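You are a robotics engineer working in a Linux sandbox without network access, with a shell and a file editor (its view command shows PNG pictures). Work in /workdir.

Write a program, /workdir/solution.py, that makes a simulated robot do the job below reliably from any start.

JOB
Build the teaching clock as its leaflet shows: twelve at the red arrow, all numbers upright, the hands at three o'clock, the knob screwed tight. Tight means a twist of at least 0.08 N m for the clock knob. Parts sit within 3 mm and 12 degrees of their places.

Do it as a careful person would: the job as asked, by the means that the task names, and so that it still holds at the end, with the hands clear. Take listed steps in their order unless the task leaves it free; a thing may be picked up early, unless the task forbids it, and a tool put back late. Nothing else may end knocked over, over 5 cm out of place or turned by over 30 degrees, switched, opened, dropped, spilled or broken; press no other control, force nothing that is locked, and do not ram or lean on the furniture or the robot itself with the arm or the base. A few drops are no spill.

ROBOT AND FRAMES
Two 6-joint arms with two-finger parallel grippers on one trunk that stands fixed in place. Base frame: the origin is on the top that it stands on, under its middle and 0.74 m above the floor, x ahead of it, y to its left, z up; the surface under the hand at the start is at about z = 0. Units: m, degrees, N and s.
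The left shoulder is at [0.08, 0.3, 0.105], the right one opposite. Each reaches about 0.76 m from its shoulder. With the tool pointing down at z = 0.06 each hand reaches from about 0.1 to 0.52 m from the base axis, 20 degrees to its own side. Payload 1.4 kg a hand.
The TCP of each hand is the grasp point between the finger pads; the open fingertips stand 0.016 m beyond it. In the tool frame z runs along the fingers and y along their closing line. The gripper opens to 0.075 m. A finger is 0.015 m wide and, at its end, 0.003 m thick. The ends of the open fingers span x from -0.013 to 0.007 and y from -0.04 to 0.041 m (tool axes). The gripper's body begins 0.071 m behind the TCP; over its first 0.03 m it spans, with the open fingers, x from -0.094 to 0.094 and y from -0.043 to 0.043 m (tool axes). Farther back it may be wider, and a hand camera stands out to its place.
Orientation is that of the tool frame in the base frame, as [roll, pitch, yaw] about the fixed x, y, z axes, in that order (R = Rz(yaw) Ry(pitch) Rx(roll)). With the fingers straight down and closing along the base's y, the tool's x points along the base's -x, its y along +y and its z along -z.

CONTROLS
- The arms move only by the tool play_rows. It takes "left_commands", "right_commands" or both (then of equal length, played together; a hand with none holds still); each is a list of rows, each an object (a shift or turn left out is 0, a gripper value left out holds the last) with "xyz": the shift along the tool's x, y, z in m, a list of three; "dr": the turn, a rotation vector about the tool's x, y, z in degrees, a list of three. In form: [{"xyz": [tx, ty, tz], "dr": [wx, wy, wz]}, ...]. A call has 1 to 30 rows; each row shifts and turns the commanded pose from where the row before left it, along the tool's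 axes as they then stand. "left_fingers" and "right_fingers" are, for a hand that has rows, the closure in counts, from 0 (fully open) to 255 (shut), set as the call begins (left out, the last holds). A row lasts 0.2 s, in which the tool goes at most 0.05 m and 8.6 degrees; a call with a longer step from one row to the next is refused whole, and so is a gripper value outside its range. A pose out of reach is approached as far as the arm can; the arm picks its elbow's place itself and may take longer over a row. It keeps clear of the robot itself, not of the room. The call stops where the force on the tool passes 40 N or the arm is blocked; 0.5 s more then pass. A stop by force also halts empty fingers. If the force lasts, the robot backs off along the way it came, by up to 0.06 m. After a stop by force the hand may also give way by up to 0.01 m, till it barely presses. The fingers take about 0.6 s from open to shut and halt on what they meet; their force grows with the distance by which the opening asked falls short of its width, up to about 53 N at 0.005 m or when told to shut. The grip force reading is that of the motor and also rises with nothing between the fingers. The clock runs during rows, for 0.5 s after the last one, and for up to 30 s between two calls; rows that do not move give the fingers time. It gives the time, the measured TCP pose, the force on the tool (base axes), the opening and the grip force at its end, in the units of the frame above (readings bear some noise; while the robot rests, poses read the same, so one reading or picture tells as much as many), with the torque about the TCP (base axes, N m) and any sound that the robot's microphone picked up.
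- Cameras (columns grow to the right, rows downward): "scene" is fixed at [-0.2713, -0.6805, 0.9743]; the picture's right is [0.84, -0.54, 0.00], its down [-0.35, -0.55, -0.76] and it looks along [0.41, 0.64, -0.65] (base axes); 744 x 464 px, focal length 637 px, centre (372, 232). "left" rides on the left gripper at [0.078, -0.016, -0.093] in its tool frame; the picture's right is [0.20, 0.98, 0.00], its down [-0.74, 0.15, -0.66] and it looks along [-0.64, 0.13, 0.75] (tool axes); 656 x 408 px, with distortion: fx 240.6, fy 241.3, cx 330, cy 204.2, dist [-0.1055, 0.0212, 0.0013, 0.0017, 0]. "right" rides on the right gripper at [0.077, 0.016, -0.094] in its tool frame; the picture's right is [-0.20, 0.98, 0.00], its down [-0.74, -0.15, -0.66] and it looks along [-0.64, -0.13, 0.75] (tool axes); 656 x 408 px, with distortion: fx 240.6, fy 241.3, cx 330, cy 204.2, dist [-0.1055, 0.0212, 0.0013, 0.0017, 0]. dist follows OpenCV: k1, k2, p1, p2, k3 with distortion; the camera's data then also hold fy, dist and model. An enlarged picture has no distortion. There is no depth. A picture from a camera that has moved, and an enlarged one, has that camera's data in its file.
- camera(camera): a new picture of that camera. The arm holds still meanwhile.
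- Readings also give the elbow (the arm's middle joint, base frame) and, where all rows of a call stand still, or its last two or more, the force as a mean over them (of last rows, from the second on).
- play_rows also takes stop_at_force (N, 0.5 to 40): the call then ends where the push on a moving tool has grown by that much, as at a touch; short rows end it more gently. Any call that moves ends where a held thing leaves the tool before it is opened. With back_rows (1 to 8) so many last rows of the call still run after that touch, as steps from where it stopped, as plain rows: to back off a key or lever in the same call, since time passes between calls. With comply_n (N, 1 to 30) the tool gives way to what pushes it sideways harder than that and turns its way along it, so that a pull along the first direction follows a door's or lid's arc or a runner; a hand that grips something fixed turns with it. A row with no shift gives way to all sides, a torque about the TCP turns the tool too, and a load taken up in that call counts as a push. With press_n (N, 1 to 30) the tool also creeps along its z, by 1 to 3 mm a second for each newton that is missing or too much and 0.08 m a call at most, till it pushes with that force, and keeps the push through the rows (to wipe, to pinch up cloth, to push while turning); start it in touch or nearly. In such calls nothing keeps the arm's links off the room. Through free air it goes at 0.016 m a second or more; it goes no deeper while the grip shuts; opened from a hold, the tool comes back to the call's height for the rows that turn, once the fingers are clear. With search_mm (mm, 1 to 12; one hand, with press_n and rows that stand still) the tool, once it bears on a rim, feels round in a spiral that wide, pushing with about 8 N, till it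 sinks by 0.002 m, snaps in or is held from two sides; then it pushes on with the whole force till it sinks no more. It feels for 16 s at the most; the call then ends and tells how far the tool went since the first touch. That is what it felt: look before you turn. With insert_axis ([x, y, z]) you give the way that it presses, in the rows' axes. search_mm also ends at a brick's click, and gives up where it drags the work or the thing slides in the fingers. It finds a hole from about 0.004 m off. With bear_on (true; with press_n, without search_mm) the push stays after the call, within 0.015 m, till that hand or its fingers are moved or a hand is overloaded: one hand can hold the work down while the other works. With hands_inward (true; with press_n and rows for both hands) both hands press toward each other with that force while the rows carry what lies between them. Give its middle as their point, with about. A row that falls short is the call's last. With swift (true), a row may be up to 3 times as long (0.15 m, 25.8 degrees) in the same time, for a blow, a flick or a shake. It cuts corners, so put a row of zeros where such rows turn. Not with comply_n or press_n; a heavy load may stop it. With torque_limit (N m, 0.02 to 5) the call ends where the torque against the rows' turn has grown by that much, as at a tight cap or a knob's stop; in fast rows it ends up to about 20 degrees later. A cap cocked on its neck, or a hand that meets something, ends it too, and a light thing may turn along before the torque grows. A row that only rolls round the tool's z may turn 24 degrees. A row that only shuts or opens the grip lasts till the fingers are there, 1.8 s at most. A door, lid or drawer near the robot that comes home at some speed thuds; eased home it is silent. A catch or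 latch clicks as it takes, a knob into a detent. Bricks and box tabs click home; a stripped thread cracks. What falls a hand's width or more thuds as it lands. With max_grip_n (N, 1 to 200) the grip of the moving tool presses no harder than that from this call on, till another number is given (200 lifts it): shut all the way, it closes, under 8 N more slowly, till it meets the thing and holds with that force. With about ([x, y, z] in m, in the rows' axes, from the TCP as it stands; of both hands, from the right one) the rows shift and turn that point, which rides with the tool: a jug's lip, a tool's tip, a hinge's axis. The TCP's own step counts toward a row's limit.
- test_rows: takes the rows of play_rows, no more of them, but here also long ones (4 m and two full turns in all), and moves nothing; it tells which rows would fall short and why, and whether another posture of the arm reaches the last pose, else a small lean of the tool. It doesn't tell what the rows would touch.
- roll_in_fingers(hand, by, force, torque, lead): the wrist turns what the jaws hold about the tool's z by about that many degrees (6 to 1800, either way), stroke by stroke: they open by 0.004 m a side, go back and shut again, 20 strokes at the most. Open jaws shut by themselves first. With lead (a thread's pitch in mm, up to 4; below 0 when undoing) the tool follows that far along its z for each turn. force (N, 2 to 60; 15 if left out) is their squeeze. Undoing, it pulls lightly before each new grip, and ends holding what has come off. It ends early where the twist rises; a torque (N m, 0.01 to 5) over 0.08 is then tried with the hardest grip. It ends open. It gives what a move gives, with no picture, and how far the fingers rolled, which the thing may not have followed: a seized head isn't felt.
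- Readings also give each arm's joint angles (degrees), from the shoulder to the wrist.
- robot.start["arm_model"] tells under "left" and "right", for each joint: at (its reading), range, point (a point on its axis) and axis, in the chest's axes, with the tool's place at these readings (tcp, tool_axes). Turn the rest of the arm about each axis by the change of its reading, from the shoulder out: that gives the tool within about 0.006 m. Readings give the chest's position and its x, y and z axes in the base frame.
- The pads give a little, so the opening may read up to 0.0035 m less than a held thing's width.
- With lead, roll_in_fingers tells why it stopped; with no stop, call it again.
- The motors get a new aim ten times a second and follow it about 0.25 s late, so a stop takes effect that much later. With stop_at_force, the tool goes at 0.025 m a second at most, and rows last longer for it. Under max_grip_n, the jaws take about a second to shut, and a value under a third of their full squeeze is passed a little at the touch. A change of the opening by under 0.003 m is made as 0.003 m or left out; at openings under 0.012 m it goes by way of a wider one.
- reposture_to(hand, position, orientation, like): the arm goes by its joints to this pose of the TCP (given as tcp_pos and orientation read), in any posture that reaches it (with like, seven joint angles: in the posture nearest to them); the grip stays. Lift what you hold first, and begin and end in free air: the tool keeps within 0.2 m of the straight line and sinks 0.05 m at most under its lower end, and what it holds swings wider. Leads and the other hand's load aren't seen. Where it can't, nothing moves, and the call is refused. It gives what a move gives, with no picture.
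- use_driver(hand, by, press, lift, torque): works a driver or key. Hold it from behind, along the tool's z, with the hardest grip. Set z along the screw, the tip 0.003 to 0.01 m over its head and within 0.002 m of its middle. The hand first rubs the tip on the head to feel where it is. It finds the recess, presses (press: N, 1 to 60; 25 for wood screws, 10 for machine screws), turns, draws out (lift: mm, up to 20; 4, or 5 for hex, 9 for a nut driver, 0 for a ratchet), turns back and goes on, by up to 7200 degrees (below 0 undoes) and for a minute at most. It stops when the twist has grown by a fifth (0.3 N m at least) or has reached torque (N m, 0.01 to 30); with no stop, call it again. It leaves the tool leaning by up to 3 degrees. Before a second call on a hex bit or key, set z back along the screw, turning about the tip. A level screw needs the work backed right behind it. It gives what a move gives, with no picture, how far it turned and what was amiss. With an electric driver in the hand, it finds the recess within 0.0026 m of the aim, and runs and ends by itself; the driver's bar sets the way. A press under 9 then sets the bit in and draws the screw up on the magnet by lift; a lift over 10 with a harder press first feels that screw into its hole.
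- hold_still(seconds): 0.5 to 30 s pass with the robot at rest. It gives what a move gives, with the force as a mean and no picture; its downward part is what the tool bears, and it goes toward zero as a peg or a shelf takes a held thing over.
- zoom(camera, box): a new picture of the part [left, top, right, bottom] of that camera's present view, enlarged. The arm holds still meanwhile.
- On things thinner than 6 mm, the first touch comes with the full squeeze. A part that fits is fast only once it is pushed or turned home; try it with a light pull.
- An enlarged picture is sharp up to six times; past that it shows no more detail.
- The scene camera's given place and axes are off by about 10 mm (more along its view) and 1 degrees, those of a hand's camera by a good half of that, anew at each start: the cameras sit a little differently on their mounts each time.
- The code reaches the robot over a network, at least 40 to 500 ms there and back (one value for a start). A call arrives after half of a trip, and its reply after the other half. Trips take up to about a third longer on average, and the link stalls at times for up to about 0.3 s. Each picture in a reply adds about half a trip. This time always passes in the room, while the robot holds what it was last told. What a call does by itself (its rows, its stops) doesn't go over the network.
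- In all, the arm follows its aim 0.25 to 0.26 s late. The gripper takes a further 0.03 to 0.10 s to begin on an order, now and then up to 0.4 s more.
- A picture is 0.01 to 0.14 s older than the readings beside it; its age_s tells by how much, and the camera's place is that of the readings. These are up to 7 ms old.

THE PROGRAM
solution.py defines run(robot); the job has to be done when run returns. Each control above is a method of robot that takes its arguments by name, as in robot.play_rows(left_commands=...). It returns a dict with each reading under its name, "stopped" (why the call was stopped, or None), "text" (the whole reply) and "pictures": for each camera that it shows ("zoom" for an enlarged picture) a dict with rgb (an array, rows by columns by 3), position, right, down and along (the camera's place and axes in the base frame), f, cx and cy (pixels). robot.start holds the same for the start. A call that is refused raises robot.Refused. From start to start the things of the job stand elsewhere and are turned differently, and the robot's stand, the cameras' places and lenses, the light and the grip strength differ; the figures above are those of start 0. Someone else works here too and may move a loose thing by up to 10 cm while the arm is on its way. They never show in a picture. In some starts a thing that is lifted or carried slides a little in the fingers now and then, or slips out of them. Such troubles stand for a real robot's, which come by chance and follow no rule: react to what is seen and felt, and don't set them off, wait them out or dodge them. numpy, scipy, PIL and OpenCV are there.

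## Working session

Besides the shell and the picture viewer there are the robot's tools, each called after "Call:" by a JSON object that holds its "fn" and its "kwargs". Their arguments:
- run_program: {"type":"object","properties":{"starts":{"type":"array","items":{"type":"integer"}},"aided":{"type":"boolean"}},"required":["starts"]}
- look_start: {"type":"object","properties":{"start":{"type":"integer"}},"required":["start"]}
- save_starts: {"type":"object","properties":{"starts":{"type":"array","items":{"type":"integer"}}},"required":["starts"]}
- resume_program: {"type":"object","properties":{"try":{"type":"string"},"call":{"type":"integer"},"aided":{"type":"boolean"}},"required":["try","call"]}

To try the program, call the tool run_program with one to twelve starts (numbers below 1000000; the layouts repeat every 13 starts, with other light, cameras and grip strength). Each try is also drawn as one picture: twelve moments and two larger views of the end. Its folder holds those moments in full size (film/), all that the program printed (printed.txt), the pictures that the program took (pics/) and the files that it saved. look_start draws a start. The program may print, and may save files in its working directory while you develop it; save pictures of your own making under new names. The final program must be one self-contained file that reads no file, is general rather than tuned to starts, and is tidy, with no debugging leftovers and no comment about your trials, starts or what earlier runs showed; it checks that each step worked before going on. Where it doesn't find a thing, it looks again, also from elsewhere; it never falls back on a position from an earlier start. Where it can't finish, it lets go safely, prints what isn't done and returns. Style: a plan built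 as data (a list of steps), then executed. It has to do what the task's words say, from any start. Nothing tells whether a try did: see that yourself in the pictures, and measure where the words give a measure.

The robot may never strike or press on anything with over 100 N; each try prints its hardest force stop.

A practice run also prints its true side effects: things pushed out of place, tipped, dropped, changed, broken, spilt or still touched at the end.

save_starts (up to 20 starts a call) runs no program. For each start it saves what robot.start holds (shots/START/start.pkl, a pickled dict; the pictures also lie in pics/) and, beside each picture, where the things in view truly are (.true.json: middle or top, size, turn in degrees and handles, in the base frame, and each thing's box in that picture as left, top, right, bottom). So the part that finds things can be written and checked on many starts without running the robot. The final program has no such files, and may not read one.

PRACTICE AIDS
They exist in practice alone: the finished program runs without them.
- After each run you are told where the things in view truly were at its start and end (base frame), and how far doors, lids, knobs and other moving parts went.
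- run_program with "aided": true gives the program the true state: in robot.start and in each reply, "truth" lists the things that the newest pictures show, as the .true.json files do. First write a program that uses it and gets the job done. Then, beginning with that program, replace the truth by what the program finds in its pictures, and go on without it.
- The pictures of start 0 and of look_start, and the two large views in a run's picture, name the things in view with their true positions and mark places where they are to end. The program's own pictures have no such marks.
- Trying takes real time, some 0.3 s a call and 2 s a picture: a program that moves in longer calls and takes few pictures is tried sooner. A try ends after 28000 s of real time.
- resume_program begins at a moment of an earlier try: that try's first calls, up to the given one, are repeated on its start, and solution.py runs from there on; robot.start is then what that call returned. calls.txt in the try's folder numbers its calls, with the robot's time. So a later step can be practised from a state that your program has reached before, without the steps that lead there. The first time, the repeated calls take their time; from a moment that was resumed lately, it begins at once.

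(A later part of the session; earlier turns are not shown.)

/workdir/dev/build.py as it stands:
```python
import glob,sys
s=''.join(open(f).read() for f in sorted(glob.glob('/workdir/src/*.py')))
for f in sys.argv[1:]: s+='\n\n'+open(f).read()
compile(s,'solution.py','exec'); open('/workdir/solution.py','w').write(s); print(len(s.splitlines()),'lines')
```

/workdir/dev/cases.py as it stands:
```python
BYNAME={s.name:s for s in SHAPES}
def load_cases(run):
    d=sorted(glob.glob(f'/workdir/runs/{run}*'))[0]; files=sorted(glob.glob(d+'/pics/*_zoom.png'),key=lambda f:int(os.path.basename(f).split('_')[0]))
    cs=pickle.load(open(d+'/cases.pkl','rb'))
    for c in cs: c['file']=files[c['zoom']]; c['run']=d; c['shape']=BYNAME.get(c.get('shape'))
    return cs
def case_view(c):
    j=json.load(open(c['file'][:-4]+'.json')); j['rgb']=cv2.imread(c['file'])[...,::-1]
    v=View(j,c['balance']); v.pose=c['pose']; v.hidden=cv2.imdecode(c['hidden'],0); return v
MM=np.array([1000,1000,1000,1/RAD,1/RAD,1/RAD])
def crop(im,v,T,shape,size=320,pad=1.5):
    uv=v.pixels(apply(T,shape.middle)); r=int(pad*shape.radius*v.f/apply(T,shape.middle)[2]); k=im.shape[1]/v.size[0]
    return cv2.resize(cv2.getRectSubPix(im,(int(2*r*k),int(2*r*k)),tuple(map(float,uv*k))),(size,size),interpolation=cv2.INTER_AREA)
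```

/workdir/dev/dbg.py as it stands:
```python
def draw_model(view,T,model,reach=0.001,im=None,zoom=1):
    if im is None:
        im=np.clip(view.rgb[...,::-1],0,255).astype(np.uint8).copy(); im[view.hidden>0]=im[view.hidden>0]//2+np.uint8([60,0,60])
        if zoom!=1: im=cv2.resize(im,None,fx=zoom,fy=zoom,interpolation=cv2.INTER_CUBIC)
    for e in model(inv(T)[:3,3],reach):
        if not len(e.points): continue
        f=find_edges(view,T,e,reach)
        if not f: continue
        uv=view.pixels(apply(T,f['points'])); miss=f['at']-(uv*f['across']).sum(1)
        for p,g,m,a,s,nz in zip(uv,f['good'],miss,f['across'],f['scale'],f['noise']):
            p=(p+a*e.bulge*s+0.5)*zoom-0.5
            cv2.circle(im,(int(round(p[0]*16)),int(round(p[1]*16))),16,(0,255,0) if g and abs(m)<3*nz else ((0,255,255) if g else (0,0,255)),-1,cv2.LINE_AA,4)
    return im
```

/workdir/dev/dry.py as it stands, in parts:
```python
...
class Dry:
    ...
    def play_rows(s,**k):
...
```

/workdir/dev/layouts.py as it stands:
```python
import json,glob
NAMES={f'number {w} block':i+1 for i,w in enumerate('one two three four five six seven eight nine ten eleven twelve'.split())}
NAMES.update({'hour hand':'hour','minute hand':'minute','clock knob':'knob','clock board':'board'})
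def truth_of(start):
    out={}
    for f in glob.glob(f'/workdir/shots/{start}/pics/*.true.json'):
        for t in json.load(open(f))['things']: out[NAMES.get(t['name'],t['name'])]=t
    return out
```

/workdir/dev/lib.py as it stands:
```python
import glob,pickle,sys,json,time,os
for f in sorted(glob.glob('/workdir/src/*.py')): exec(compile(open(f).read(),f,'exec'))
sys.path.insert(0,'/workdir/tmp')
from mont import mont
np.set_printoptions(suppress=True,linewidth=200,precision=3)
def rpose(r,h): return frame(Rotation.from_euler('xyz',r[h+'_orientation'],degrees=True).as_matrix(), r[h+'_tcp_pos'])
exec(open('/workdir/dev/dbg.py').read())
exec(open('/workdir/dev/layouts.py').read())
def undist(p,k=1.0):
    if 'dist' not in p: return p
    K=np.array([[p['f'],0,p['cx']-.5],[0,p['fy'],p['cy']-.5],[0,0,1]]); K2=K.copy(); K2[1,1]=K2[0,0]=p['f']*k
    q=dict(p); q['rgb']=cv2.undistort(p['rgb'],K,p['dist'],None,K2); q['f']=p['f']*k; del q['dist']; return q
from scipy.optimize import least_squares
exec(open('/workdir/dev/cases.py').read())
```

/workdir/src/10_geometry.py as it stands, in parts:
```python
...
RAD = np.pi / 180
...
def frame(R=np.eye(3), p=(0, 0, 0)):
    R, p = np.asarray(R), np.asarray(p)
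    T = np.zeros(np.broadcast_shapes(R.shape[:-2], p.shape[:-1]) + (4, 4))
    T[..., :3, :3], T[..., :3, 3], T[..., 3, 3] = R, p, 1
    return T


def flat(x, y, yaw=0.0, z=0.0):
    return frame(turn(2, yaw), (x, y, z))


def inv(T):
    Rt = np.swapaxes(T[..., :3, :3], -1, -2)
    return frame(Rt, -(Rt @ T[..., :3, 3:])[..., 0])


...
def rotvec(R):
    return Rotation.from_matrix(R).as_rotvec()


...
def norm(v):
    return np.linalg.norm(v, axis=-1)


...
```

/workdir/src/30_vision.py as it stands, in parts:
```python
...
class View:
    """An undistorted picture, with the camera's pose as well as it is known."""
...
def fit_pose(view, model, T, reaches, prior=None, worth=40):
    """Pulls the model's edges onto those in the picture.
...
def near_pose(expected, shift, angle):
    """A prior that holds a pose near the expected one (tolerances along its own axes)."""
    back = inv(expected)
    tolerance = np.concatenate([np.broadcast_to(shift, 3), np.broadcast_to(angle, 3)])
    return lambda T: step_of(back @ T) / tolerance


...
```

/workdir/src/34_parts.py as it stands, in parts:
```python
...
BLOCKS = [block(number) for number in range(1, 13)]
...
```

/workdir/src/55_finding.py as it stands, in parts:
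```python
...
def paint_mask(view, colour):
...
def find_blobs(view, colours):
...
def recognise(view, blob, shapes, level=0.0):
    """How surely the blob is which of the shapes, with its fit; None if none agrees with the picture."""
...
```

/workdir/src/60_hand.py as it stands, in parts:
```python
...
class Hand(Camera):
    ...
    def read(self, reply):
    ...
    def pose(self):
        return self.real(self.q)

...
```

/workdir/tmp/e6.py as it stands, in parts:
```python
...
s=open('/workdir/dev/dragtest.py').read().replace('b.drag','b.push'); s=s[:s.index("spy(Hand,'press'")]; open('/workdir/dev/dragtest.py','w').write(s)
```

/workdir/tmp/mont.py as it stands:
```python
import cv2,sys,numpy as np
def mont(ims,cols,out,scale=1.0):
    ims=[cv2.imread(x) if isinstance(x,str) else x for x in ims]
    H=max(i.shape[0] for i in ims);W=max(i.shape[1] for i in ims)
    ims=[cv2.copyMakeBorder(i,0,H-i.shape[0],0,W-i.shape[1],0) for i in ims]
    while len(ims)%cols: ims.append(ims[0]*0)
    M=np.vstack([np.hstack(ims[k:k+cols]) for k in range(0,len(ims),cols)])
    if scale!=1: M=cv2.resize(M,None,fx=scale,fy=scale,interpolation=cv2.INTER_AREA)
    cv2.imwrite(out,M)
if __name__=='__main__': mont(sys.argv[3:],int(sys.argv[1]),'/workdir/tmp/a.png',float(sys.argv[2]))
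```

View /workdir/tmp/a.png

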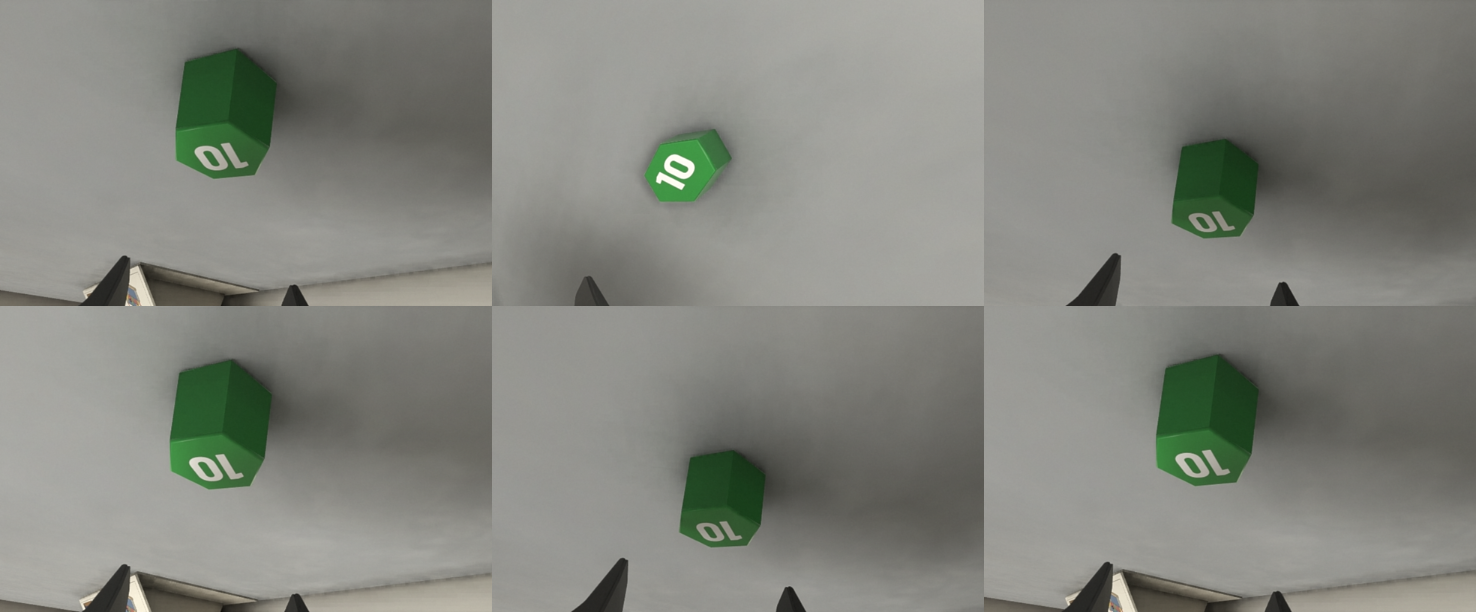

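```bash
cd /workdir; cat > tmp/v4.py <<'EOF'
exec(open('/workdir/dev/lib.py').read())
cs=load_cases('026_start11'); s=BYNAME['block 10']
start,log=pickle.load(open('runs/026_start11/log.pkl','rb'))
Tt=flat(0.528,-0.08,-126*RAD)
for c in cs:
    if c['n'] in (276,279,281,285,292,294) and c['kind'] in('part','recognise'):
        v=case_view(c); b=find_blobs(v,['green'])[0]
        r=recognise(v,b,[s]); T=r[2].pose
        fit=fit_pose(v,s.model,T,[0.004,0.002,0.001,0.0007],near_pose(T,0.05,0.3),20)
        cam=Tt@inv(fit.pose)
        print(c['n'],c['kind'],round(fit.support,2),'believed eye',v.pose[:3,3]*1000,'true-believed',(cam[:3,3]-v.pose[:3,3])*1000,rotvec(cam[:3,:3]@v.pose[:3,:3].T)/RAD,'given',v.given[:3,3]*1000)
for n in range(273,296):
    name,k,d=log[n-1]
    if name=='play_rows': print(n,d['clock'],d['left_tcp_pos'],d['left_ft_force'],d['left_joint angles'])
    elif name=='zoom': print(n,'zoom',d['pictures']['zoom'].get('age_s'),np.round(d['pictures']['zoom']['position'],4))
EOF
python tmp/v4.py
```

```text
276 part 0.94 believed eye [471.276  31.427  77.689] true-believed [  5.526 -13.971  13.881] [-1.278 -2.197 -0.512] given [460.4  19.1  86. ]
276 recognise 0.94 believed eye [471.276  31.427  77.689] true-believed [  5.526 -13.971  13.881] [-1.278 -2.197 -0.512] given [460.4  19.1  86. ]
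279 part 0.98 believed eye [ 455.071 -106.493  208.361] true-believed [ -0.438 -14.91    0.104] [1.878 0.2   0.353] given [ 447.9 -121.2  232.3]
279 recognise 0.98 believed eye [ 455.071 -106.493  208.361] true-believed [ -0.438 -14.91    0.104] [1.878 0.2   0.353] given [ 447.9 -121.2  232.3]
281 part 0.95 believed eye [472.111  30.061  91.895] true-believed [-4.236 -6.153  0.309] [ 0.323  0.183 -0.095] given [460.9  17.9  99.7]
285 part 0.95 believed eye [472.456  32.457  77.298] true-believed [  5.196 -13.371  13.06 ] [-1.295 -2.031 -0.431] given [461.6  20.1  85.6]
285 recognise 0.95 believed eye [472.456  32.457  77.298] true-believed [  5.196 -13.371  13.06 ] [-1.295 -2.031 -0.431] given [461.6  20.1  85.6]
292 part 0.96 believed eye [470.361  28.997  91.293] true-believed [-3.444 -4.708  0.326] [ 0.277  0.195 -0.097] given [459.1  16.8  99.1]
294 part 0.94 believed eye [470.672  32.052  74.907] true-believed [  7.328 -15.047  15.399] [-1.513 -2.341 -0.455] given [459.8  19.7  83.2]
294 recognise 0.94 believed eye [470.672  32.052  74.907] true-believed [  7.328 -15.047  15.399] [-1.513 -2.341 -0.455] given [459.8  19.7  83.2]
273 382.0 [0.5242, -0.084, 0.0737] [7.7, -6.0, 1.2] [35.5, 51.3, 0.0, 50.5, 37.5, 69.1, -22.6]
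274 zoom 0.12 [0.459 0.02  0.083]
275 zoom 0.116 [0.46  0.02  0.085]
276 zoom 0.113 [0.46  0.019 0.086]
277 386.8 [0.5427, -0.0771, 0.1686] [7.8, -5.2, 2.6] [36.3, 37.5, 0.0, 61.5, 33.3, 98.8, 87.9]
278 zoom 0.099 [ 0.448 -0.121  0.232]
279 zoom 0.112 [ 0.448 -0.121  0.232]
280 391.4 [0.5256, -0.0831, 0.0767] [-8.3, 5.3, -1.8] [36.2, 61.0, 0.0, 28.9, 54.4, 72.3, -23.4]
281 zoom 0.115 [0.461 0.018 0.1  ]
282 392.5 [0.5257, -0.0828, 0.0737] [8.7, -7.4, 2.6] [35.3, 51.3, 0.0, 50.5, 37.3, 69.1, -22.5]
283 zoom 0.124 [0.46  0.021 0.083]
284 zoom 0.097 [0.461 0.02  0.086]
285 zoom 0.127 [0.462 0.02  0.086]
286 396.3 [0.5263, -0.0842, 0.0776] [-2.3, 1.2, -0.8] [35.3, 50.7, 0.0, 51.3, 36.3, 69.0, -22.3]
287 397.5 [0.527, -0.0841, 0.1146] [-8.4, 5.2, -3.1] [35.3, 52.0, 0.0, 40.7, 45.2, 69.0, -22.3]
288 402.2 [0.4661, -0.0237, 0.1434] [-7.7, 3.8, -2.1] [25.4, 35.4, 0.0, 67.2, 55.3, 61.2, 98.4]
289 zoom 0.102 [ 0.44  -0.034  0.262]
290 zoom 0.115 [ 0.44  -0.034  0.262]
291 407.5 [0.5239, -0.0841, 0.0753] [-8.7, 6.3, -1.4] [36.4, 61.5, 0.0, 28.2, 55.0, 72.5, -23.1]
292 zoom 0.12 [0.459 0.017 0.099]
293 408.6 [0.5243, -0.0844, 0.0739] [7.8, -6.4, 0.9] [35.4, 51.1, 0.0, 50.9, 37.1, 69.0, -22.6]
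294 zoom 0.106 [0.46  0.02  0.083]
295 412.2 [0.5255, -0.0851, 0.077] [-1.7, 0.4, -1.3] [35.4, 51.1, 0.0, 50.5, 37.0, 68.8, -22.5]
```

```bash
cd /workdir; cat > solution.py <<'EOF'
def run(robot):
    robot.camera(camera='scene')
    robot.camera(camera='left')
    robot.camera(camera='right')
    robot.zoom(camera='scene',box=[250,100,600,330])
    r=robot.hold_still(seconds=1); print(r['text'])
EOF
```

```text
(no output)
```

Call:
{"fn": "resume_program", "kwargs": {"try": "026_start11", "call": 276}}

```text
start 11: the program ran to its end; ended at 385 s after 5 calls; force stops 0; side effects: none; picture: runs/027_start11/film.png
truly, at the start (base frame, m): clock board middle [0.302, 0.157, 0.025], turned -97.0 degrees; number one block middle [0.166, -0.042, 0.013], turned 64.0 degrees; number two block middle [0.41, 0.548, 0.013], turned 119.0 degrees; number three block middle [0.33, -0.093, 0.013], turned 15.0 degrees; number four block middle [0.361, 0.496, 0.013], turned -86.0 degrees; number five block middle [0.251, -0.094, 0.013], turned -77.0 degrees; number six block middle [0.494, -0.185, 0.013], turned -11.0 degrees; number seven block middle [0.492, 0.434, 0.013], turned 153.0 degrees; number eight block middle [0.112, -0.125, 0.013], turned -81.0 degrees; number nine block middle [0.508, 0.326, 0.013], turned 66.0 degrees; number ten block middle [0.528, -0.08, 0.013], turned -126.0 degrees; number eleven block middle [0.38, 0.359, 0.013], turned 71.0 degrees; number twelve block middle [0.084, 0.546, 0.013], turned -156.0 degrees; hour hand middle [0.159, 0.53, 0.005], turned -178.0 degrees; minute hand middle [0.217, -0.173, 0.005], turned -109.0 degrees; clock knob middle [0.258, 0.455, 0.008], turned -87.0 degrees
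truly, at the end (base frame, m): clock board middle [0.302, 0.157, 0.025], turned -97.0 degrees; number one block middle [0.377, 0.099, 0.022], turned -98.0 degrees; number three block middle [0.29, 0.063, 0.022], turned -97.0 degrees; number four block middle [0.244, 0.082, 0.022], turned -97.0 degrees; number five block middle [0.214, 0.12, 0.022], turned -97.0 degrees; number six block middle [0.207, 0.169, 0.022], turned -97.0 degrees; number seven block middle [0.226, 0.215, 0.022], turned -97.0 degrees; number eight block middle [0.265, 0.244, 0.022], turned -96.0 degrees; number nine block middle [0.314, 0.25, 0.022], turned -97.0 degrees; number ten block middle [0.528, -0.08, 0.013], turned -126.0 degrees; number eleven block middle [0.38, 0.359, 0.013], turned 71.0 degrees; number twelve block middle [0.084, 0.546, 0.013], turned -156.0 degrees; hour hand middle [0.159, 0.53, 0.005], turned -178.0 degrees; minute hand middle [0.217, -0.173, 0.005], turned -109.0 degrees; clock knob middle [0.258, 0.455, 0.008], turned -87.0 degrees; long wall middle [0.307, -0.31, 0.041], turned -90.0 degrees
clock: 384.5
left_tcp_pos: [0.5239, -0.0841, 0.0736]
left_orientation: [179.9, 44.9, 114.1]
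left_ft_force: [8.7, -6.2, 0.8]
left_mean force: [9.26, -6.49, 1.23]
left_wrist_torque: [0.05, 0.07, -0.01]
left_grip_width: 0.0609
left_grasp_force: 0.0
left_joint angles: [35.5, 51.2, 0.0, 50.8, 37.3, 69.1, -22.6]
left_elbow: [0.244, 0.169, 0.2709]
right_tcp_pos: [0.1705, -0.4947, 0.3743]
right_orientation: [179.7, 52.0, 119.5]
right_ft_force: [-0.2, -0.1, -0.2]
right_mean force: [0.12, 0.14, 0.03]
right_wrist_torque: [0.01, 0.01, 0.0]
right_grip_width: 0.0331
right_grasp_force: 0.1
right_joint angles: [-60.8, -22.5, 0.0, 70.8, 79.8, 89.5, -0.2]
right_elbow: [0.0199, -0.2289, 0.349]
chest position: [-0.0002, 0.0, 0.1052]
chest axes: [[1.0, 0.0, 0.0], [0.0, 1.0, 0.0], [0.0, 0.0, 1.0]]
```

```bash
cd /workdir; ls runs/027_start11/pics; python tmp/mont.py 2 0.8 $(ls runs/027_start11/pics/*scene.png | tail -1) $(ls runs/027_start11/pics/*left.png | tail -1) $(ls runs/027_start11/pics/*zoom.png | tail -1) $(ls runs/027_start11/film/* | tail -1)
```

```text
313_zoom.json
313_zoom.png
314_scene.json
314_scene.png
315_left.json
315_left.png
316_right.json
316_right.png
317_zoom.json
317_zoom.png
```

View /workdir/tmp/a.png

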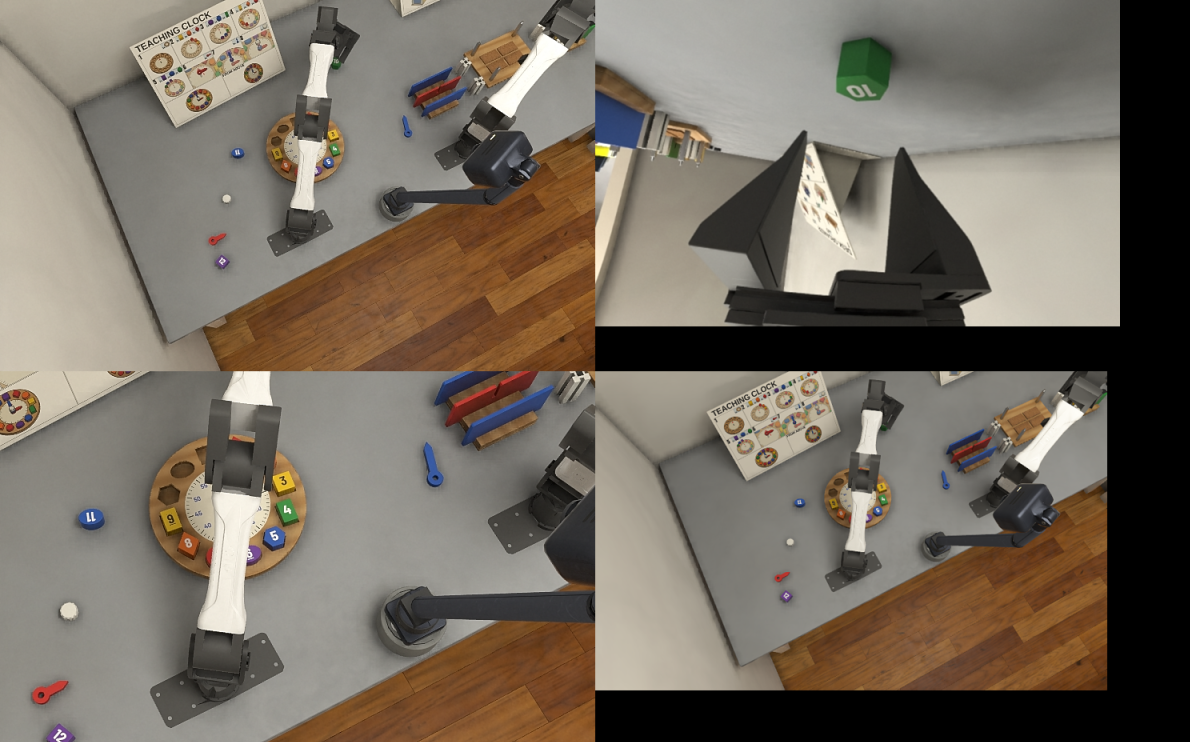

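```bash
cd /workdir; cat > dev/probe1.py <<'EOF'
def run(robot):
    np.set_printoptions(suppress=True,precision=1,linewidth=200)
    s=BLOCKS[9]; Tt=flat(0.528,-0.08,-126*RAD); r=robot.hold_still(seconds=0.5)
    R=Rotation.from_euler('xyz',r['left_orientation'],degrees=True).as_matrix()
    def shot(tag,r):
        v=View(robot.zoom(camera='left',box=[150,0,500,218])['pictures']['zoom'],(0.69,0.69,0.72))
        b=find_blobs(v,['green'])
        if not b: print(tag,'none'); return
        best=None
        for dz in (0,-0.015,0.015,0.03):
            x=recognise(v,b[0],[s],dz)
            if x:
                f=fit_pose(v,s.model,x[2].pose,[0.004,0.002,0.001,0.0007],near_pose(x[2].pose,0.05,0.3),20)
                if f and (not best or f.support>best.support): best=f
        cam=Tt@inv(best.pose)
        print(tag,round(best.support,2),'given',v.given[:3,3]*1000,'true-given',(cam[:3,3]-v.given[:3,3])*1000,rotvec(cam[:3,:3]@v.given[:3,:3].T)/RAD,r['left_ft_force'],r['left_joint angles'])
    shot('start',r)
    for d in [(0,0,.01),(0,0,.01),(0,0,.02),(0,0,-.02),(0,0,-.01),(0,0,-.01),(0,0,-.01),(0,0,.03),(-.03,.02,0),(0,0,-.02)]:
        r=robot.play_rows(left_commands=[{'xyz':(R.T@d/4).tolist()}]*4+[{'xyz':[0,0,0]}]*4); shot(d,r)
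EOF
python dev/build.py dev/probe1.py
```

```text
2761 lines
```

Call:
{"fn": "resume_program", "kwargs": {"try": "026_start11", "call": 276}}

```text
start 11: the program ran to its end; ended at 420 s after 22 calls; force stops 0; side effects: none; picture: runs/028_start11/film.png
truly, at the start (base frame, m): clock board middle [0.302, 0.157, 0.025], turned -97.0 degrees; number one block middle [0.166, -0.042, 0.013], turned 64.0 degrees; number two block middle [0.41, 0.548, 0.013], turned 119.0 degrees; number three block middle [0.33, -0.093, 0.013], turned 15.0 degrees; number four block middle [0.361, 0.496, 0.013], turned -86.0 degrees; number five block middle [0.251, -0.094, 0.013], turned -77.0 degrees; number six block middle [0.494, -0.185, 0.013], turned -11.0 degrees; number seven block middle [0.492, 0.434, 0.013], turned 153.0 degrees; number eight block middle [0.112, -0.125, 0.013], turned -81.0 degrees; number nine block middle [0.508, 0.326, 0.013], turned 66.0 degrees; number ten block middle [0.528, -0.08, 0.013], turned -126.0 degrees; number eleven block middle [0.38, 0.359, 0.013], turned 71.0 degrees; number twelve block middle [0.084, 0.546, 0.013], turned -156.0 degrees; hour hand middle [0.159, 0.53, 0.005], turned -178.0 degrees; minute hand middle [0.217, -0.173, 0.005], turned -109.0 degrees; clock knob middle [0.258, 0.455, 0.008], turned -87.0 degrees
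truly, at the end (base frame, m): clock board middle [0.302, 0.157, 0.025], turned -97.0 degrees; number one block middle [0.377, 0.099, 0.022], turned -98.0 degrees; number three block middle [0.29, 0.063, 0.022], turned -97.0 degrees; number four block middle [0.244, 0.082, 0.022], turned -97.0 degrees; number five block middle [0.214, 0.12, 0.022], turned -97.0 degrees; number six block middle [0.207, 0.169, 0.022], turned -97.0 degrees; number eight block middle [0.265, 0.244, 0.022], turned -96.0 degrees; number nine block middle [0.314, 0.25, 0.022], turned -97.0 degrees; number ten block middle [0.528, -0.08, 0.013], turned -126.0 degrees; number eleven block middle [0.38, 0.359, 0.013], turned 71.0 degrees; number twelve block middle [0.084, 0.546, 0.013], turned -156.0 degrees; hour hand middle [0.159, 0.53, 0.005], turned -178.0 degrees; minute hand middle [0.217, -0.173, 0.005], turned -109.0 degrees; clock knob middle [0.258, 0.455, 0.008], turned -87.0 degrees; long wall middle [0.307, -0.31, 0.041], turned -90.0 degrees; long divider middle [0.265, -0.31, 0.041], turned -90.0 degrees
start 0.99 given [459.7  19.7  84.4] true-given [ 8.7  3.1 -7.6] [ 3.5  1.8 -0.6] [8.9, -7.4, 1.3] [35.5, 51.2, 0.0, 50.8, 37.3, 69.1, -22.6]
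(0, 0, 0.01) 0.96 given [461.1  19.2  96.7] true-given [ 9.5  3.1 -7.4] [ 3.5  1.8 -0.8] [-1.0, 0.2, -1.0] [35.4, 50.9, 0.0, 48.6, 39.0, 69.1, -22.6]
(0, 0, 0.01) 0.95 given [461.6  18.1 108.6] true-given [ 9.6  3.5 -6.9] [ 3.5  1.6 -0.7] [-4.9, 3.4, -1.1] [35.5, 51.5, 0.0, 44.8, 41.9, 69.1, -22.5]
(0, 0, 0.02) 0.93 given [461.5  19.1 128.5] true-given [ 8.7  3.2 -7.5] [ 3.3  1.6 -0.6] [-1.5, 0.5, 1.1] [35.4, 52.9, 0.0, 37.7, 47.7, 69.0, -22.6]
(0, 0, -0.02) 0.96 given [460.2  20.1 105.8] true-given [ 9.4  3.1 -7.7] [ 3.4  1.8 -0.8] [4.9, -4.4, 1.0] [35.4, 51.4, 0.0, 45.6, 41.9, 69.1, -22.6]
(0, 0, -0.01) 0.96 given [460.7  19.3  96.9] true-given [ 9.8  3.5 -7.4] [ 3.4  1.8 -0.8] [4.4, -3.3, 1.2] [35.4, 51.1, 0.0, 48.1, 39.5, 69.1, -22.5]
(0, 0, -0.01) 1.0 given [460.4  19.1  86.1] true-given [ 9.7  3.8 -7.2] [ 3.4  1.9 -0.6] [3.6, -3.3, 0.8] [35.5, 50.9, 0.0, 51.0, 36.8, 69.1, -22.5]
(0, 0, -0.01) 0.99 given [460.6  18.8  76.8] true-given [ 9.4  3.8 -7.1] [ 3.5  1.6 -0.5] [-2.4, 2.2, -0.8] [35.5, 50.9, 0.0, 53.1, 34.7, 69.1, -22.5]
(0, 0, 0.03) 0.95 given [461.1  18.2 106.9] true-given [10.   4.2 -6.9] [ 3.4  1.7 -0.7] [-5.8, 1.9, -1.1] [35.5, 51.1, 0.0, 45.9, 41.2, 69.1, -22.5]
(-0.03, 0.02, 0) 0.99 given [430.9  39.4 105. ] true-given [ 9.1  3.  -7. ] [ 3.4  1.5 -0.3] [4.4, -2.6, 0.4] [35.5, 39.8, 0.0, 66.0, 32.9, 69.1, -22.5]
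(0, 0, -0.02) 0.93 given [430.2  38.8  87.3] true-given [ 9.2  3.5 -6.4] [ 3.5  1.4 -0.1] [-1.5, 0.9, 0.1] [35.6, 39.9, 0.0, 69.8, 28.7, 69.1, -22.4]
```

```bash
cd /workdir; cat dev/dbg.py; sed -n 100,235p src/30_vision.py; cat > tmp/v5.py <<'EOF'
exec(open('/workdir/dev/lib.py').read())
cs=load_cases('026_start11'); s=BYNAME['block 10']
Tt=flat(0.528,-0.08,-126*RAD)
for c in cs:
    if c['n'] in (276,281) and c['kind'] in('part',):
        v=case_view(c); b=find_blobs(v,['green'])[0]; print(c['file'],v.f,v.centre,v.size)
        for dz in (0,-0.015,0.015,0.03):
            r=recognise(v,b,[s],dz)
            if not r: continue
            T=r[2].pose
            fit=fit_pose(v,s.model,T,[0.004,0.002,0.001,0.0007],near_pose(T,0.05,0.3),20)
            cam=Tt@inv(fit.pose)
            print(c['n'],dz,round(fit.support,2),'true-given',(cam[:3,3]-v.given[:3,3])*1000,rotvec(cam[:3,:3]@v.given[:3,:3].T)/RAD)
EOF
python tmp/v5.py; grep -h "zoom" runs/026_start11/calls.txt | sed -n '1,2p'; ls runs/026_start11/pics | grep -c zoom.png; grep -c zoom runs/026_start11/calls.txt
```

```text
def draw_model(view,T,model,reach=0.001,im=None,zoom=1):
    if im is None:
        im=np.clip(view.rgb[...,::-1],0,255).astype(np.uint8).copy(); im[view.hidden>0]=im[view.hidden>0]//2+np.uint8([60,0,60])
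        if zoom!=1: im=cv2.resize(im,None,fx=zoom,fy=zoom,interpolation=cv2.INTER_CUBIC)
    for e in model(inv(T)[:3,3],reach):
        if not len(e.points): continue
        f=find_edges(view,T,e,reach)
        if not f: continue
        uv=view.pixels(apply(T,f['points'])); miss=f['at']-(uv*f['across']).sum(1)
        for p,g,m,a,s,nz in zip(uv,f['good'],miss,f['across'],f['scale'],f['noise']):
            p=(p+a*e.bulge*s+0.5)*zoom-0.5
            cv2.circle(im,(int(round(p[0]*16)),int(round(p[1]*16))),16,(0,255,0) if g and abs(m)<3*nz else ((0,255,255) if g else (0,0,255)),-1,cv2.LINE_AA,4)
    return im
    def scale(self, point):
        """Pixels a metre at that point."""
        return self.f / apply(inv(self.pose), point)[..., 2]


class Edges:
    """Points on a thing's edges, in its own frame, all of one look.

    contrast maps colours to a value that is high inside, or to channels that may change either
    way; accept judges the colours found inside and outside; a line is a dark stroke; bulge is
    the radius of a rounded edge, and blur how vague its place is.
    """

    def __init__(self, points, outward, along, contrast, accept=None, weight=1.0, line=False, bulge=0.0, blur=1e-4):
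        self.points, self.outward, self.along = points, outward, along
        self.contrast, self.accept = contrast, accept
        self.weight, self.line, self.bulge, self.blur = weight, line, bulge, blur


def level_edges(points, normals, z, *look, **more):
    outward = lift(normals, 0.0)
    return Edges(lift(points, z), outward, np.cross((0, 0, 1), outward), *look, **more)


def find_edges(view, T, edges, reach):
    """Looks across each edge for where it truly lies; T is the thing in the camera's frame."""
    local = apply(T, edges.points)
    uv = view.pixels(local)
    along = unit(view.pixels(local + 1e-4 * edges.along @ T[:3, :3].T) - uv)
    across = along[:, ::-1] * (1, -1)
    outward = view.pixels(local + 1e-4 * edges.outward @ T[:3, :3].T) - uv
    across *= np.where((across * outward).sum(1) < 0, -1, 1)[:, None]
    scale = view.f / np.maximum(local[:, 2], 0.01)
    swell = edges.bulge * scale
    seen = (local[:, 2] > 0.02) & view.inside(uv, 5) & view.visible(uv + across * swell[:, None])
    if not seen.any():
        return None
    uv, along, across, scale, swell = uv[seen], along[seen], across[seen], scale[seen], swell[seen]
    pitch = np.maximum(np.maximum(reach * scale / 14, 0.00012 * scale), 0.7)
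    half = int(np.clip(np.ceil((reach * scale / pitch).max()), 2, 14))
    steps = np.arange(-half - 5, half + 6)
    line = uv[:, None] + across[:, None] * (swell[:, None] + pitch[:, None] * steps)[..., None]
    colours = sum(view.read(line + along[:, None] * (k * pitch)[:, None, None]) for k in (-1.2, 0, 1.2)) / 3
    value = edges.contrast(colours)
    kernel = [1, 1, 0, -1, -2, -1, 0, 1, 1] if edges.line else [1, 1, 0.7, 0, -0.7, -1, -1]
    response = ndimage.correlate1d(value, np.array(kernel) / 2.7, axis=1)[:, 5:-5]
    if response.ndim == 3:
        response = np.log1p(norm(response))
    best = np.argmax(response * (1 - 0.4 * (steps[5:-5] / half) ** 2), 1)
    rows = np.arange(len(uv))
    window = best[:, None] + np.arange(11)
    near = colours[rows[:, None], window]
    inner, outer = near[:, :2].mean(1), near[:, -2:].mean(1)
    if edges.line:
        depth = np.maximum((inner + outer).sum(1)[:, None] / 2 - near[:, 1:-1].sum(2), 0) ** 2
        fine = depth @ np.arange(-4, 5) / (depth.sum(1) + 1e-6)
    else:
        step = inner - outer
        share = ((near[:, 2:-2] - outer[:, None]) * step[:, None]).sum(2) / ((step ** 2).sum(1)[:, None] + 1e-6)
        fine = np.clip(share, -0.3, 1.3).sum(1) - 3.5
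    offset = pitch * (steps[5 + best] + fine)
    good = (response[rows, best] > 0.3) & (abs(fine) < 2) & view.visible(line[rows[:, None], window]).all(1)
    if edges.accept:
        good &= edges.accept(inner, outer)
    return {"points": edges.points[seen], "across": across, "scale": scale, "good": good,
            "at": (uv * across).sum(1) + offset, "weight": np.full(len(uv), edges.weight),
            "noise": np.maximum(0.4, edges.blur * scale)}


class Fit:
    """A thing's pose in the camera's frame, with its information matrix and its support."""

    def __init__(self, pose, information, support, count, scatter):
        self.pose, self.information = pose, information
        self.support, self.count, self.scatter = support, count, scatter


def fit_pose(view, model, T, reaches, prior=None, worth=40):
    """Pulls the model's edges onto those in the picture.

    T is the thing in the camera's frame; prior(T) gives further residuals, in units of
    their own uncertainty; all edge points together count as worth independent ones.
    """
    probes = nudge(np.eye(6) * 1e-5)
    for reach in reaches:
        found = [find_edges(view, T, e, reach) for e in model(inv(T)[:3, 3], reach) if len(e.points)]
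        found = [f for f in found if f]
        if not found:
            return None
        data = {key: np.concatenate([f[key] for f in found]) for key in found[0]}
        expected = data["weight"].sum()
        if data["good"].sum() < 12:
            return None
        data = {key: values[data["good"]] for key, values in data.items()}
        noise = data["noise"]
        limit = np.maximum(0.8 * reach * data["scale"], 3 * noise)
        trust = data["weight"] * min(1.0, worth / data["weight"].sum()) / np.maximum(noise, limit / 8) ** 2

        def misses(pose):
            return (view.pixels(apply(pose, data["points"])) * data["across"]).sum(1) - data["at"]

        for attempt in range(5):
            miss = misses(T)
            J = np.stack([misses(T @ p) - miss for p in probes], 1) / 1e-5
            cut = np.maximum(limit * (1.6 - 0.25 * attempt), 3 * noise)
            w = trust * np.maximum(1 - (miss / cut) ** 2, 0) ** 2
            information = J.T @ (w[:, None] * J)
            H, g = information + np.diag([1e2] * 3 + [1.0] * 3), J.T @ (w * miss)
            if prior:
                extra = prior(T)
                K = np.stack([prior(T @ p) - extra for p in probes], 1) / 1e-5
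                H, g = H + K.T @ K, g + K.T @ extra
            T = T @ nudge(-np.linalg.solve(H, g))
    miss = misses(T)
    close = abs(miss) < 3 * noise
    scatter = np.sqrt(np.mean((miss[close] / data["scale"][close]) ** 2)) if close.any() else 1.0
    return Fit(T, information, data["weight"][close].sum() / expected, int(close.sum()), scatter)


def near_pose(expected, shift, angle):
    """A prior that holds a pose near the expected one (tolerances along its own axes)."""
    back = inv(expected)
    tolerance = np.concatenate([np.broadcast_to(shift, 3), np.broadcast_to(angle, 3)])
    return lambda T: step_of(back @ T) / tolerance


def brightness(colours):
    """Log brightness, scaled so that a clear step is about 1."""
    return np.log(colours.sum(-1) + 20) / 0.35


def any_change(colours):
    return np.log(colours + 15) / 0.25


def is_plain(colours):
/workdir/runs/026_start11/pics/312_zoom.png 438.3 [292.8 419.8] [656 412]
276 0 0.94 true-given [16.402 -1.644  5.57 ] [ 1.921 -0.553 -0.879]
276 -0.015 0.94 true-given [16.401 -1.646  5.565] [ 1.92  -0.554 -0.878]
/workdir/runs/026_start11/pics/317_zoom.png 434.0 [300.6 415.8] [656 412]
281 0 0.95 true-given [ 6.974  6.008 -7.496] [ 3.503  1.885 -0.587]
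281 -0.015 0.95 true-given [ 6.975  6.008 -7.498] [ 3.502  1.885 -0.587]
281 0.015 0.95 true-given [ 6.976  6.008 -7.498] [ 3.503  1.885 -0.588]
1 0.4 s zoom
2 0.6 s zoom
213
213
```

```bash
cd /workdir; cat > tmp/v6.py <<'EOF'
exec(open('/workdir/dev/lib.py').read())
s=BYNAME['block 10']; Tt=flat(0.528,-0.08,-126*RAD); ims=[]
for f in ['runs/026_start11/pics/312_zoom.png']+sorted(glob.glob('runs/028_start11/pics/*zoom.png'))[1:2]:
    j=json.load(open(f[:-4]+'.json')); j['rgb']=cv2.imread(f)[...,::-1]; v=View(j,(0.69,0.69,0.72))
    print({k:x for k,x in j.items() if k!='rgb'})
    b=find_blobs(v,['green'])[0]
    cam=frame(Rotation.from_rotvec(np.array([3.5,1.8,-0.6])*RAD).as_matrix()@v.given[:3,:3],v.given[:3,3]+np.array([9,3.3,-7.4])/1000)
    for T in (recognise(v,b,[s],0)[2].pose,inv(cam)@Tt):
        fit=fit_pose(v,s.model,T,[0.004,0.002,0.001,0.0007],near_pose(T,0.05,0.3),20)
        print(fit.support,fit.scatter,fit.pose[:3,3],norm(fit.pose[:3,3]))
        ims.append(crop(draw_model(v,fit.pose,s.model,zoom=3),v,fit.pose,s,380,1.2))
mont(ims,4,'tmp/a.png')
EOF
python tmp/v6.py
```

```text
{'position': [0.4604, 0.0191, 0.086], 'right': [0.8359, 0.5308, -0.1393], 'down': [0.1574, 0.0113, 0.9875], 'along': [0.5258, -0.8474, -0.074], 'f': 438.3, 'cx': 293.3, 'cy': 420.3, 'age_s': 0.113}
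0.9419354838709677 0.00016868340483802368 [ 0.003 -0.081  0.118] 0.14318701317731905Traceback (most recent call last):
  File "/workdir/tmp/v6.py", line 10, in <module>
    print(fit.support,fit.scatter,fit.pose[:3,3],norm(fit.pose[:3,3]))
          ^^^^^^^^^^^
AttributeError: 'NoneType' object has no attribute 'support'
```

View /workdir/tmp/a.png

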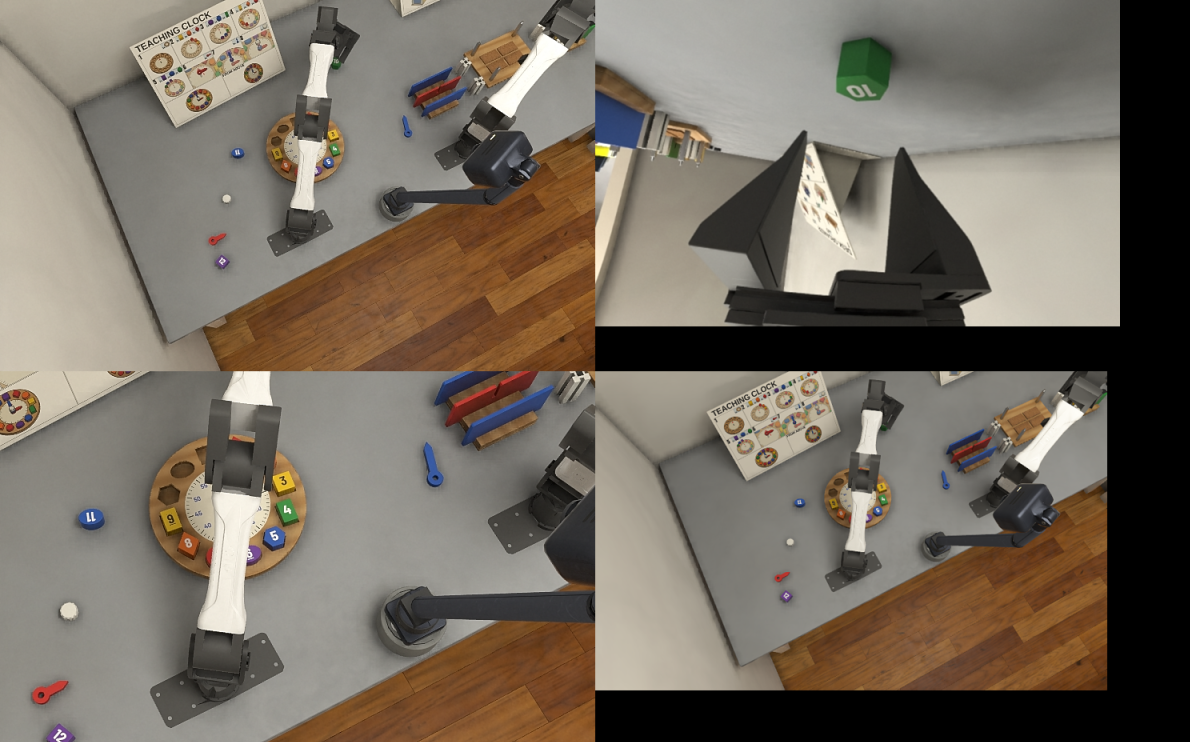

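```bash
cd /workdir; cat > tmp/v6.py <<'EOF'
exec(open('/workdir/dev/lib.py').read())
s=BYNAME['block 10']; Tt=flat(0.528,-0.08,-126*RAD); ims=[]
for f in [f'runs/026_start11/pics/{n}_zoom.png' for n in (310,311,312)]+sorted(glob.glob('runs/028_start11/pics/*zoom.png'))[:3]:
    j=json.load(open(f[:-4]+'.json')); j['rgb']=cv2.imread(f)[...,::-1]; v=View(j,(0.69,0.69,0.72))
    b=find_blobs(v,['green'])[0]
    T=recognise(v,b,[s],0)[2].pose
    fit=fit_pose(v,s.model,T,[0.004,0.002,0.001,0.0007],near_pose(T,0.05,0.3),20)
    print(f[-26:],j['position'],j['along'],j['f'],j['cx'],j['cy'],round(fit.support,2),fit.pose[:3,3]*1000, (b.uv.mean(0)-v.centre)/v.f)
    ims.append(cv2.resize(cv2.imread(f),(492,306)))
mont(ims,3,'tmp/a.png')
EOF
python tmp/v6.py
```

```text
_start11/pics/310_zoom.png [0.4593, 0.0199, 0.083] [0.5251, -0.8468, -0.085] 439.7 294.2 420.9 0.96 [  2.471 -78.411 118.081] [ 0.011 -0.587]
_start11/pics/311_zoom.png [0.4596, 0.0198, 0.0851] [0.5253, -0.8472, -0.0802] 431.1 294.9 413.4 0.95 [  2.587 -79.518 118.021] [ 0.012 -0.597]
_start11/pics/312_zoom.png [0.4604, 0.0191, 0.086] [0.5258, -0.8474, -0.074] 438.3 293.3 420.3 0.94 [  2.783 -80.622 118.3  ] [ 0.015 -0.604]
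_start11/pics/314_zoom.png [0.4606, 0.0191, 0.0856] [0.5258, -0.8474, -0.0746] 438.3 293.3 420.3 0.95 [  2.781 -80.622 118.309] [ 0.015 -0.604]Traceback (most recent call last):
  File "/workdir/tmp/v6.py", line 6, in <module>
    T=recognise(v,b,[s],0)[2].pose
      ~~~~~~~~~~~~~~~~~~~~^^^
TypeError: 'NoneType' object is not subscriptable
```

View /workdir/tmp/a.png

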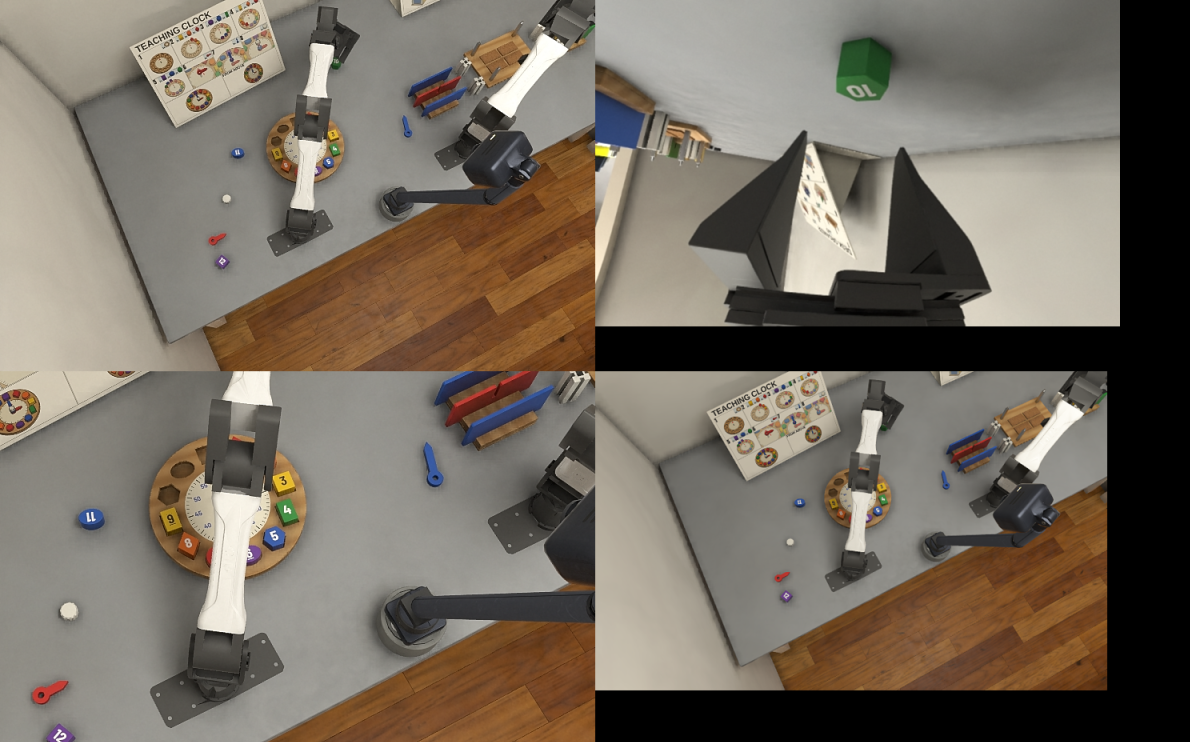

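```bash
cd /workdir; cat > tmp/v6.py <<'EOF'
exec(open('/workdir/dev/lib.py').read())
ims=[]
for f in [f'runs/026_start11/pics/{n}_zoom.png' for n in (310,311,312)]+sorted(glob.glob('runs/028_start11/pics/*zoom.png'))[:3]+['runs/027_start11/pics/315_left.png']:
    j=json.load(open(f[:-4]+'.json')); j['rgb']=cv2.imread(f)[...,::-1]
    if 'dist' in j: j['dist']=np.array(j['dist']); j=undist(j)
    v=View(j,(0.69,0.69,0.72))
    b=find_blobs(v,['green'])[0]
    print(f[-26:],j['position'],j['along'],j['f'],j['cx'],j['cy'],(b.uv.mean(0)-v.centre)/v.f, len(b.uv)/v.f**2)
    ims.append(cv2.resize(cv2.imread(f),(492,306)))
mont(ims[2:5],3,'tmp/a.png')
EOF
python tmp/v6.py; cat runs/028_start11/calls.txt | sed -n 272,282p
```

```text
_start11/pics/310_zoom.png [0.4593, 0.0199, 0.083] [0.5251, -0.8468, -0.085] 439.7 294.2 420.9 [ 0.011 -0.587] 0.09754516086468905
_start11/pics/311_zoom.png [0.4596, 0.0198, 0.0851] [0.5253, -0.8472, -0.0802] 431.1 294.9 413.4 [ 0.012 -0.597] 0.09768777266013301
_start11/pics/312_zoom.png [0.4604, 0.0191, 0.086] [0.5258, -0.8474, -0.074] 438.3 293.3 420.3 [ 0.015 -0.604] 0.09756547513730507
_start11/pics/314_zoom.png [0.4606, 0.0191, 0.0856] [0.5258, -0.8474, -0.0746] 438.3 293.3 420.3 [ 0.015 -0.604] 0.09760711862026396
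_start11/pics/316_zoom.png [0.4597, 0.0197, 0.0844] [0.5256, -0.8471, -0.0786] 398.0 340.4 386.1 [ 0.035 -0.378] 0.07312315345572082
_start11/pics/318_zoom.png [0.4611, 0.0192, 0.0967] [0.527, -0.8473, -0.065] 398.0 340.4 386.1 [ 0.038 -0.495] 0.07878588924522108
_start11/pics/315_left.png [0.4606, 0.0191, 0.0856] [0.5258, -0.8474, -0.0745] 240.6 330.0 204.2 [ 0.024 -0.502] 0.0841792719641738
272 381.0 s zoom
273 382.0 s play_rows
274 382.1 s zoom
275 382.2 s zoom
276 382.4 s zoom
277 383.5 s hold_still
278 383.6 s zoom
279 387.0 s play_rows
280 387.1 s zoom
281 390.6 s play_rows
282 390.7 s zoom
```

```bash
cd /workdir; python - <<'EOF'
import pickle
start,log=pickle.load(open('runs/026_start11/log.pkl','rb'))
for n in (274,276,281,285): print(log[n-1][1])
EOF
cat > dev/probe1.py <<'EOF'
def run(robot):
    np.set_printoptions(suppress=True,precision=3,linewidth=200)
    def shot(box):
        p=robot.zoom(camera='left',box=box)['pictures']['zoom'] if box else robot.camera(camera='left')['pictures']['left']
        v=View(p,(0.69,0.69,0.72)); m=paint_mask(v,'green'); uv=np.argwhere(m)[:,::-1].mean(0)
        print(box,p['position'],p['f'],p['cx'],p['cy'],(uv-v.centre)/v.f)
    A=[167,0,501,208]; B=[150,0,500,218]
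    for box in (A,B,None,A,B,[0,0,656,408],[167,10,501,218],[200,0,460,162]): shot(box)
    robot.hold_still(seconds=1)
    for box in (A,B,None): shot(box)
EOF
python dev/build.py dev/probe1.py
```

```text
{'camera': 'left', 'box': [187, 0, 506, 199]}
{'camera': 'left', 'box': [187, 0, 507, 199]}
{'camera': 'left', 'box': [182, 0, 505, 201]}
{'camera': 'left', 'box': [188, 0, 504, 197]}
2752 lines
```

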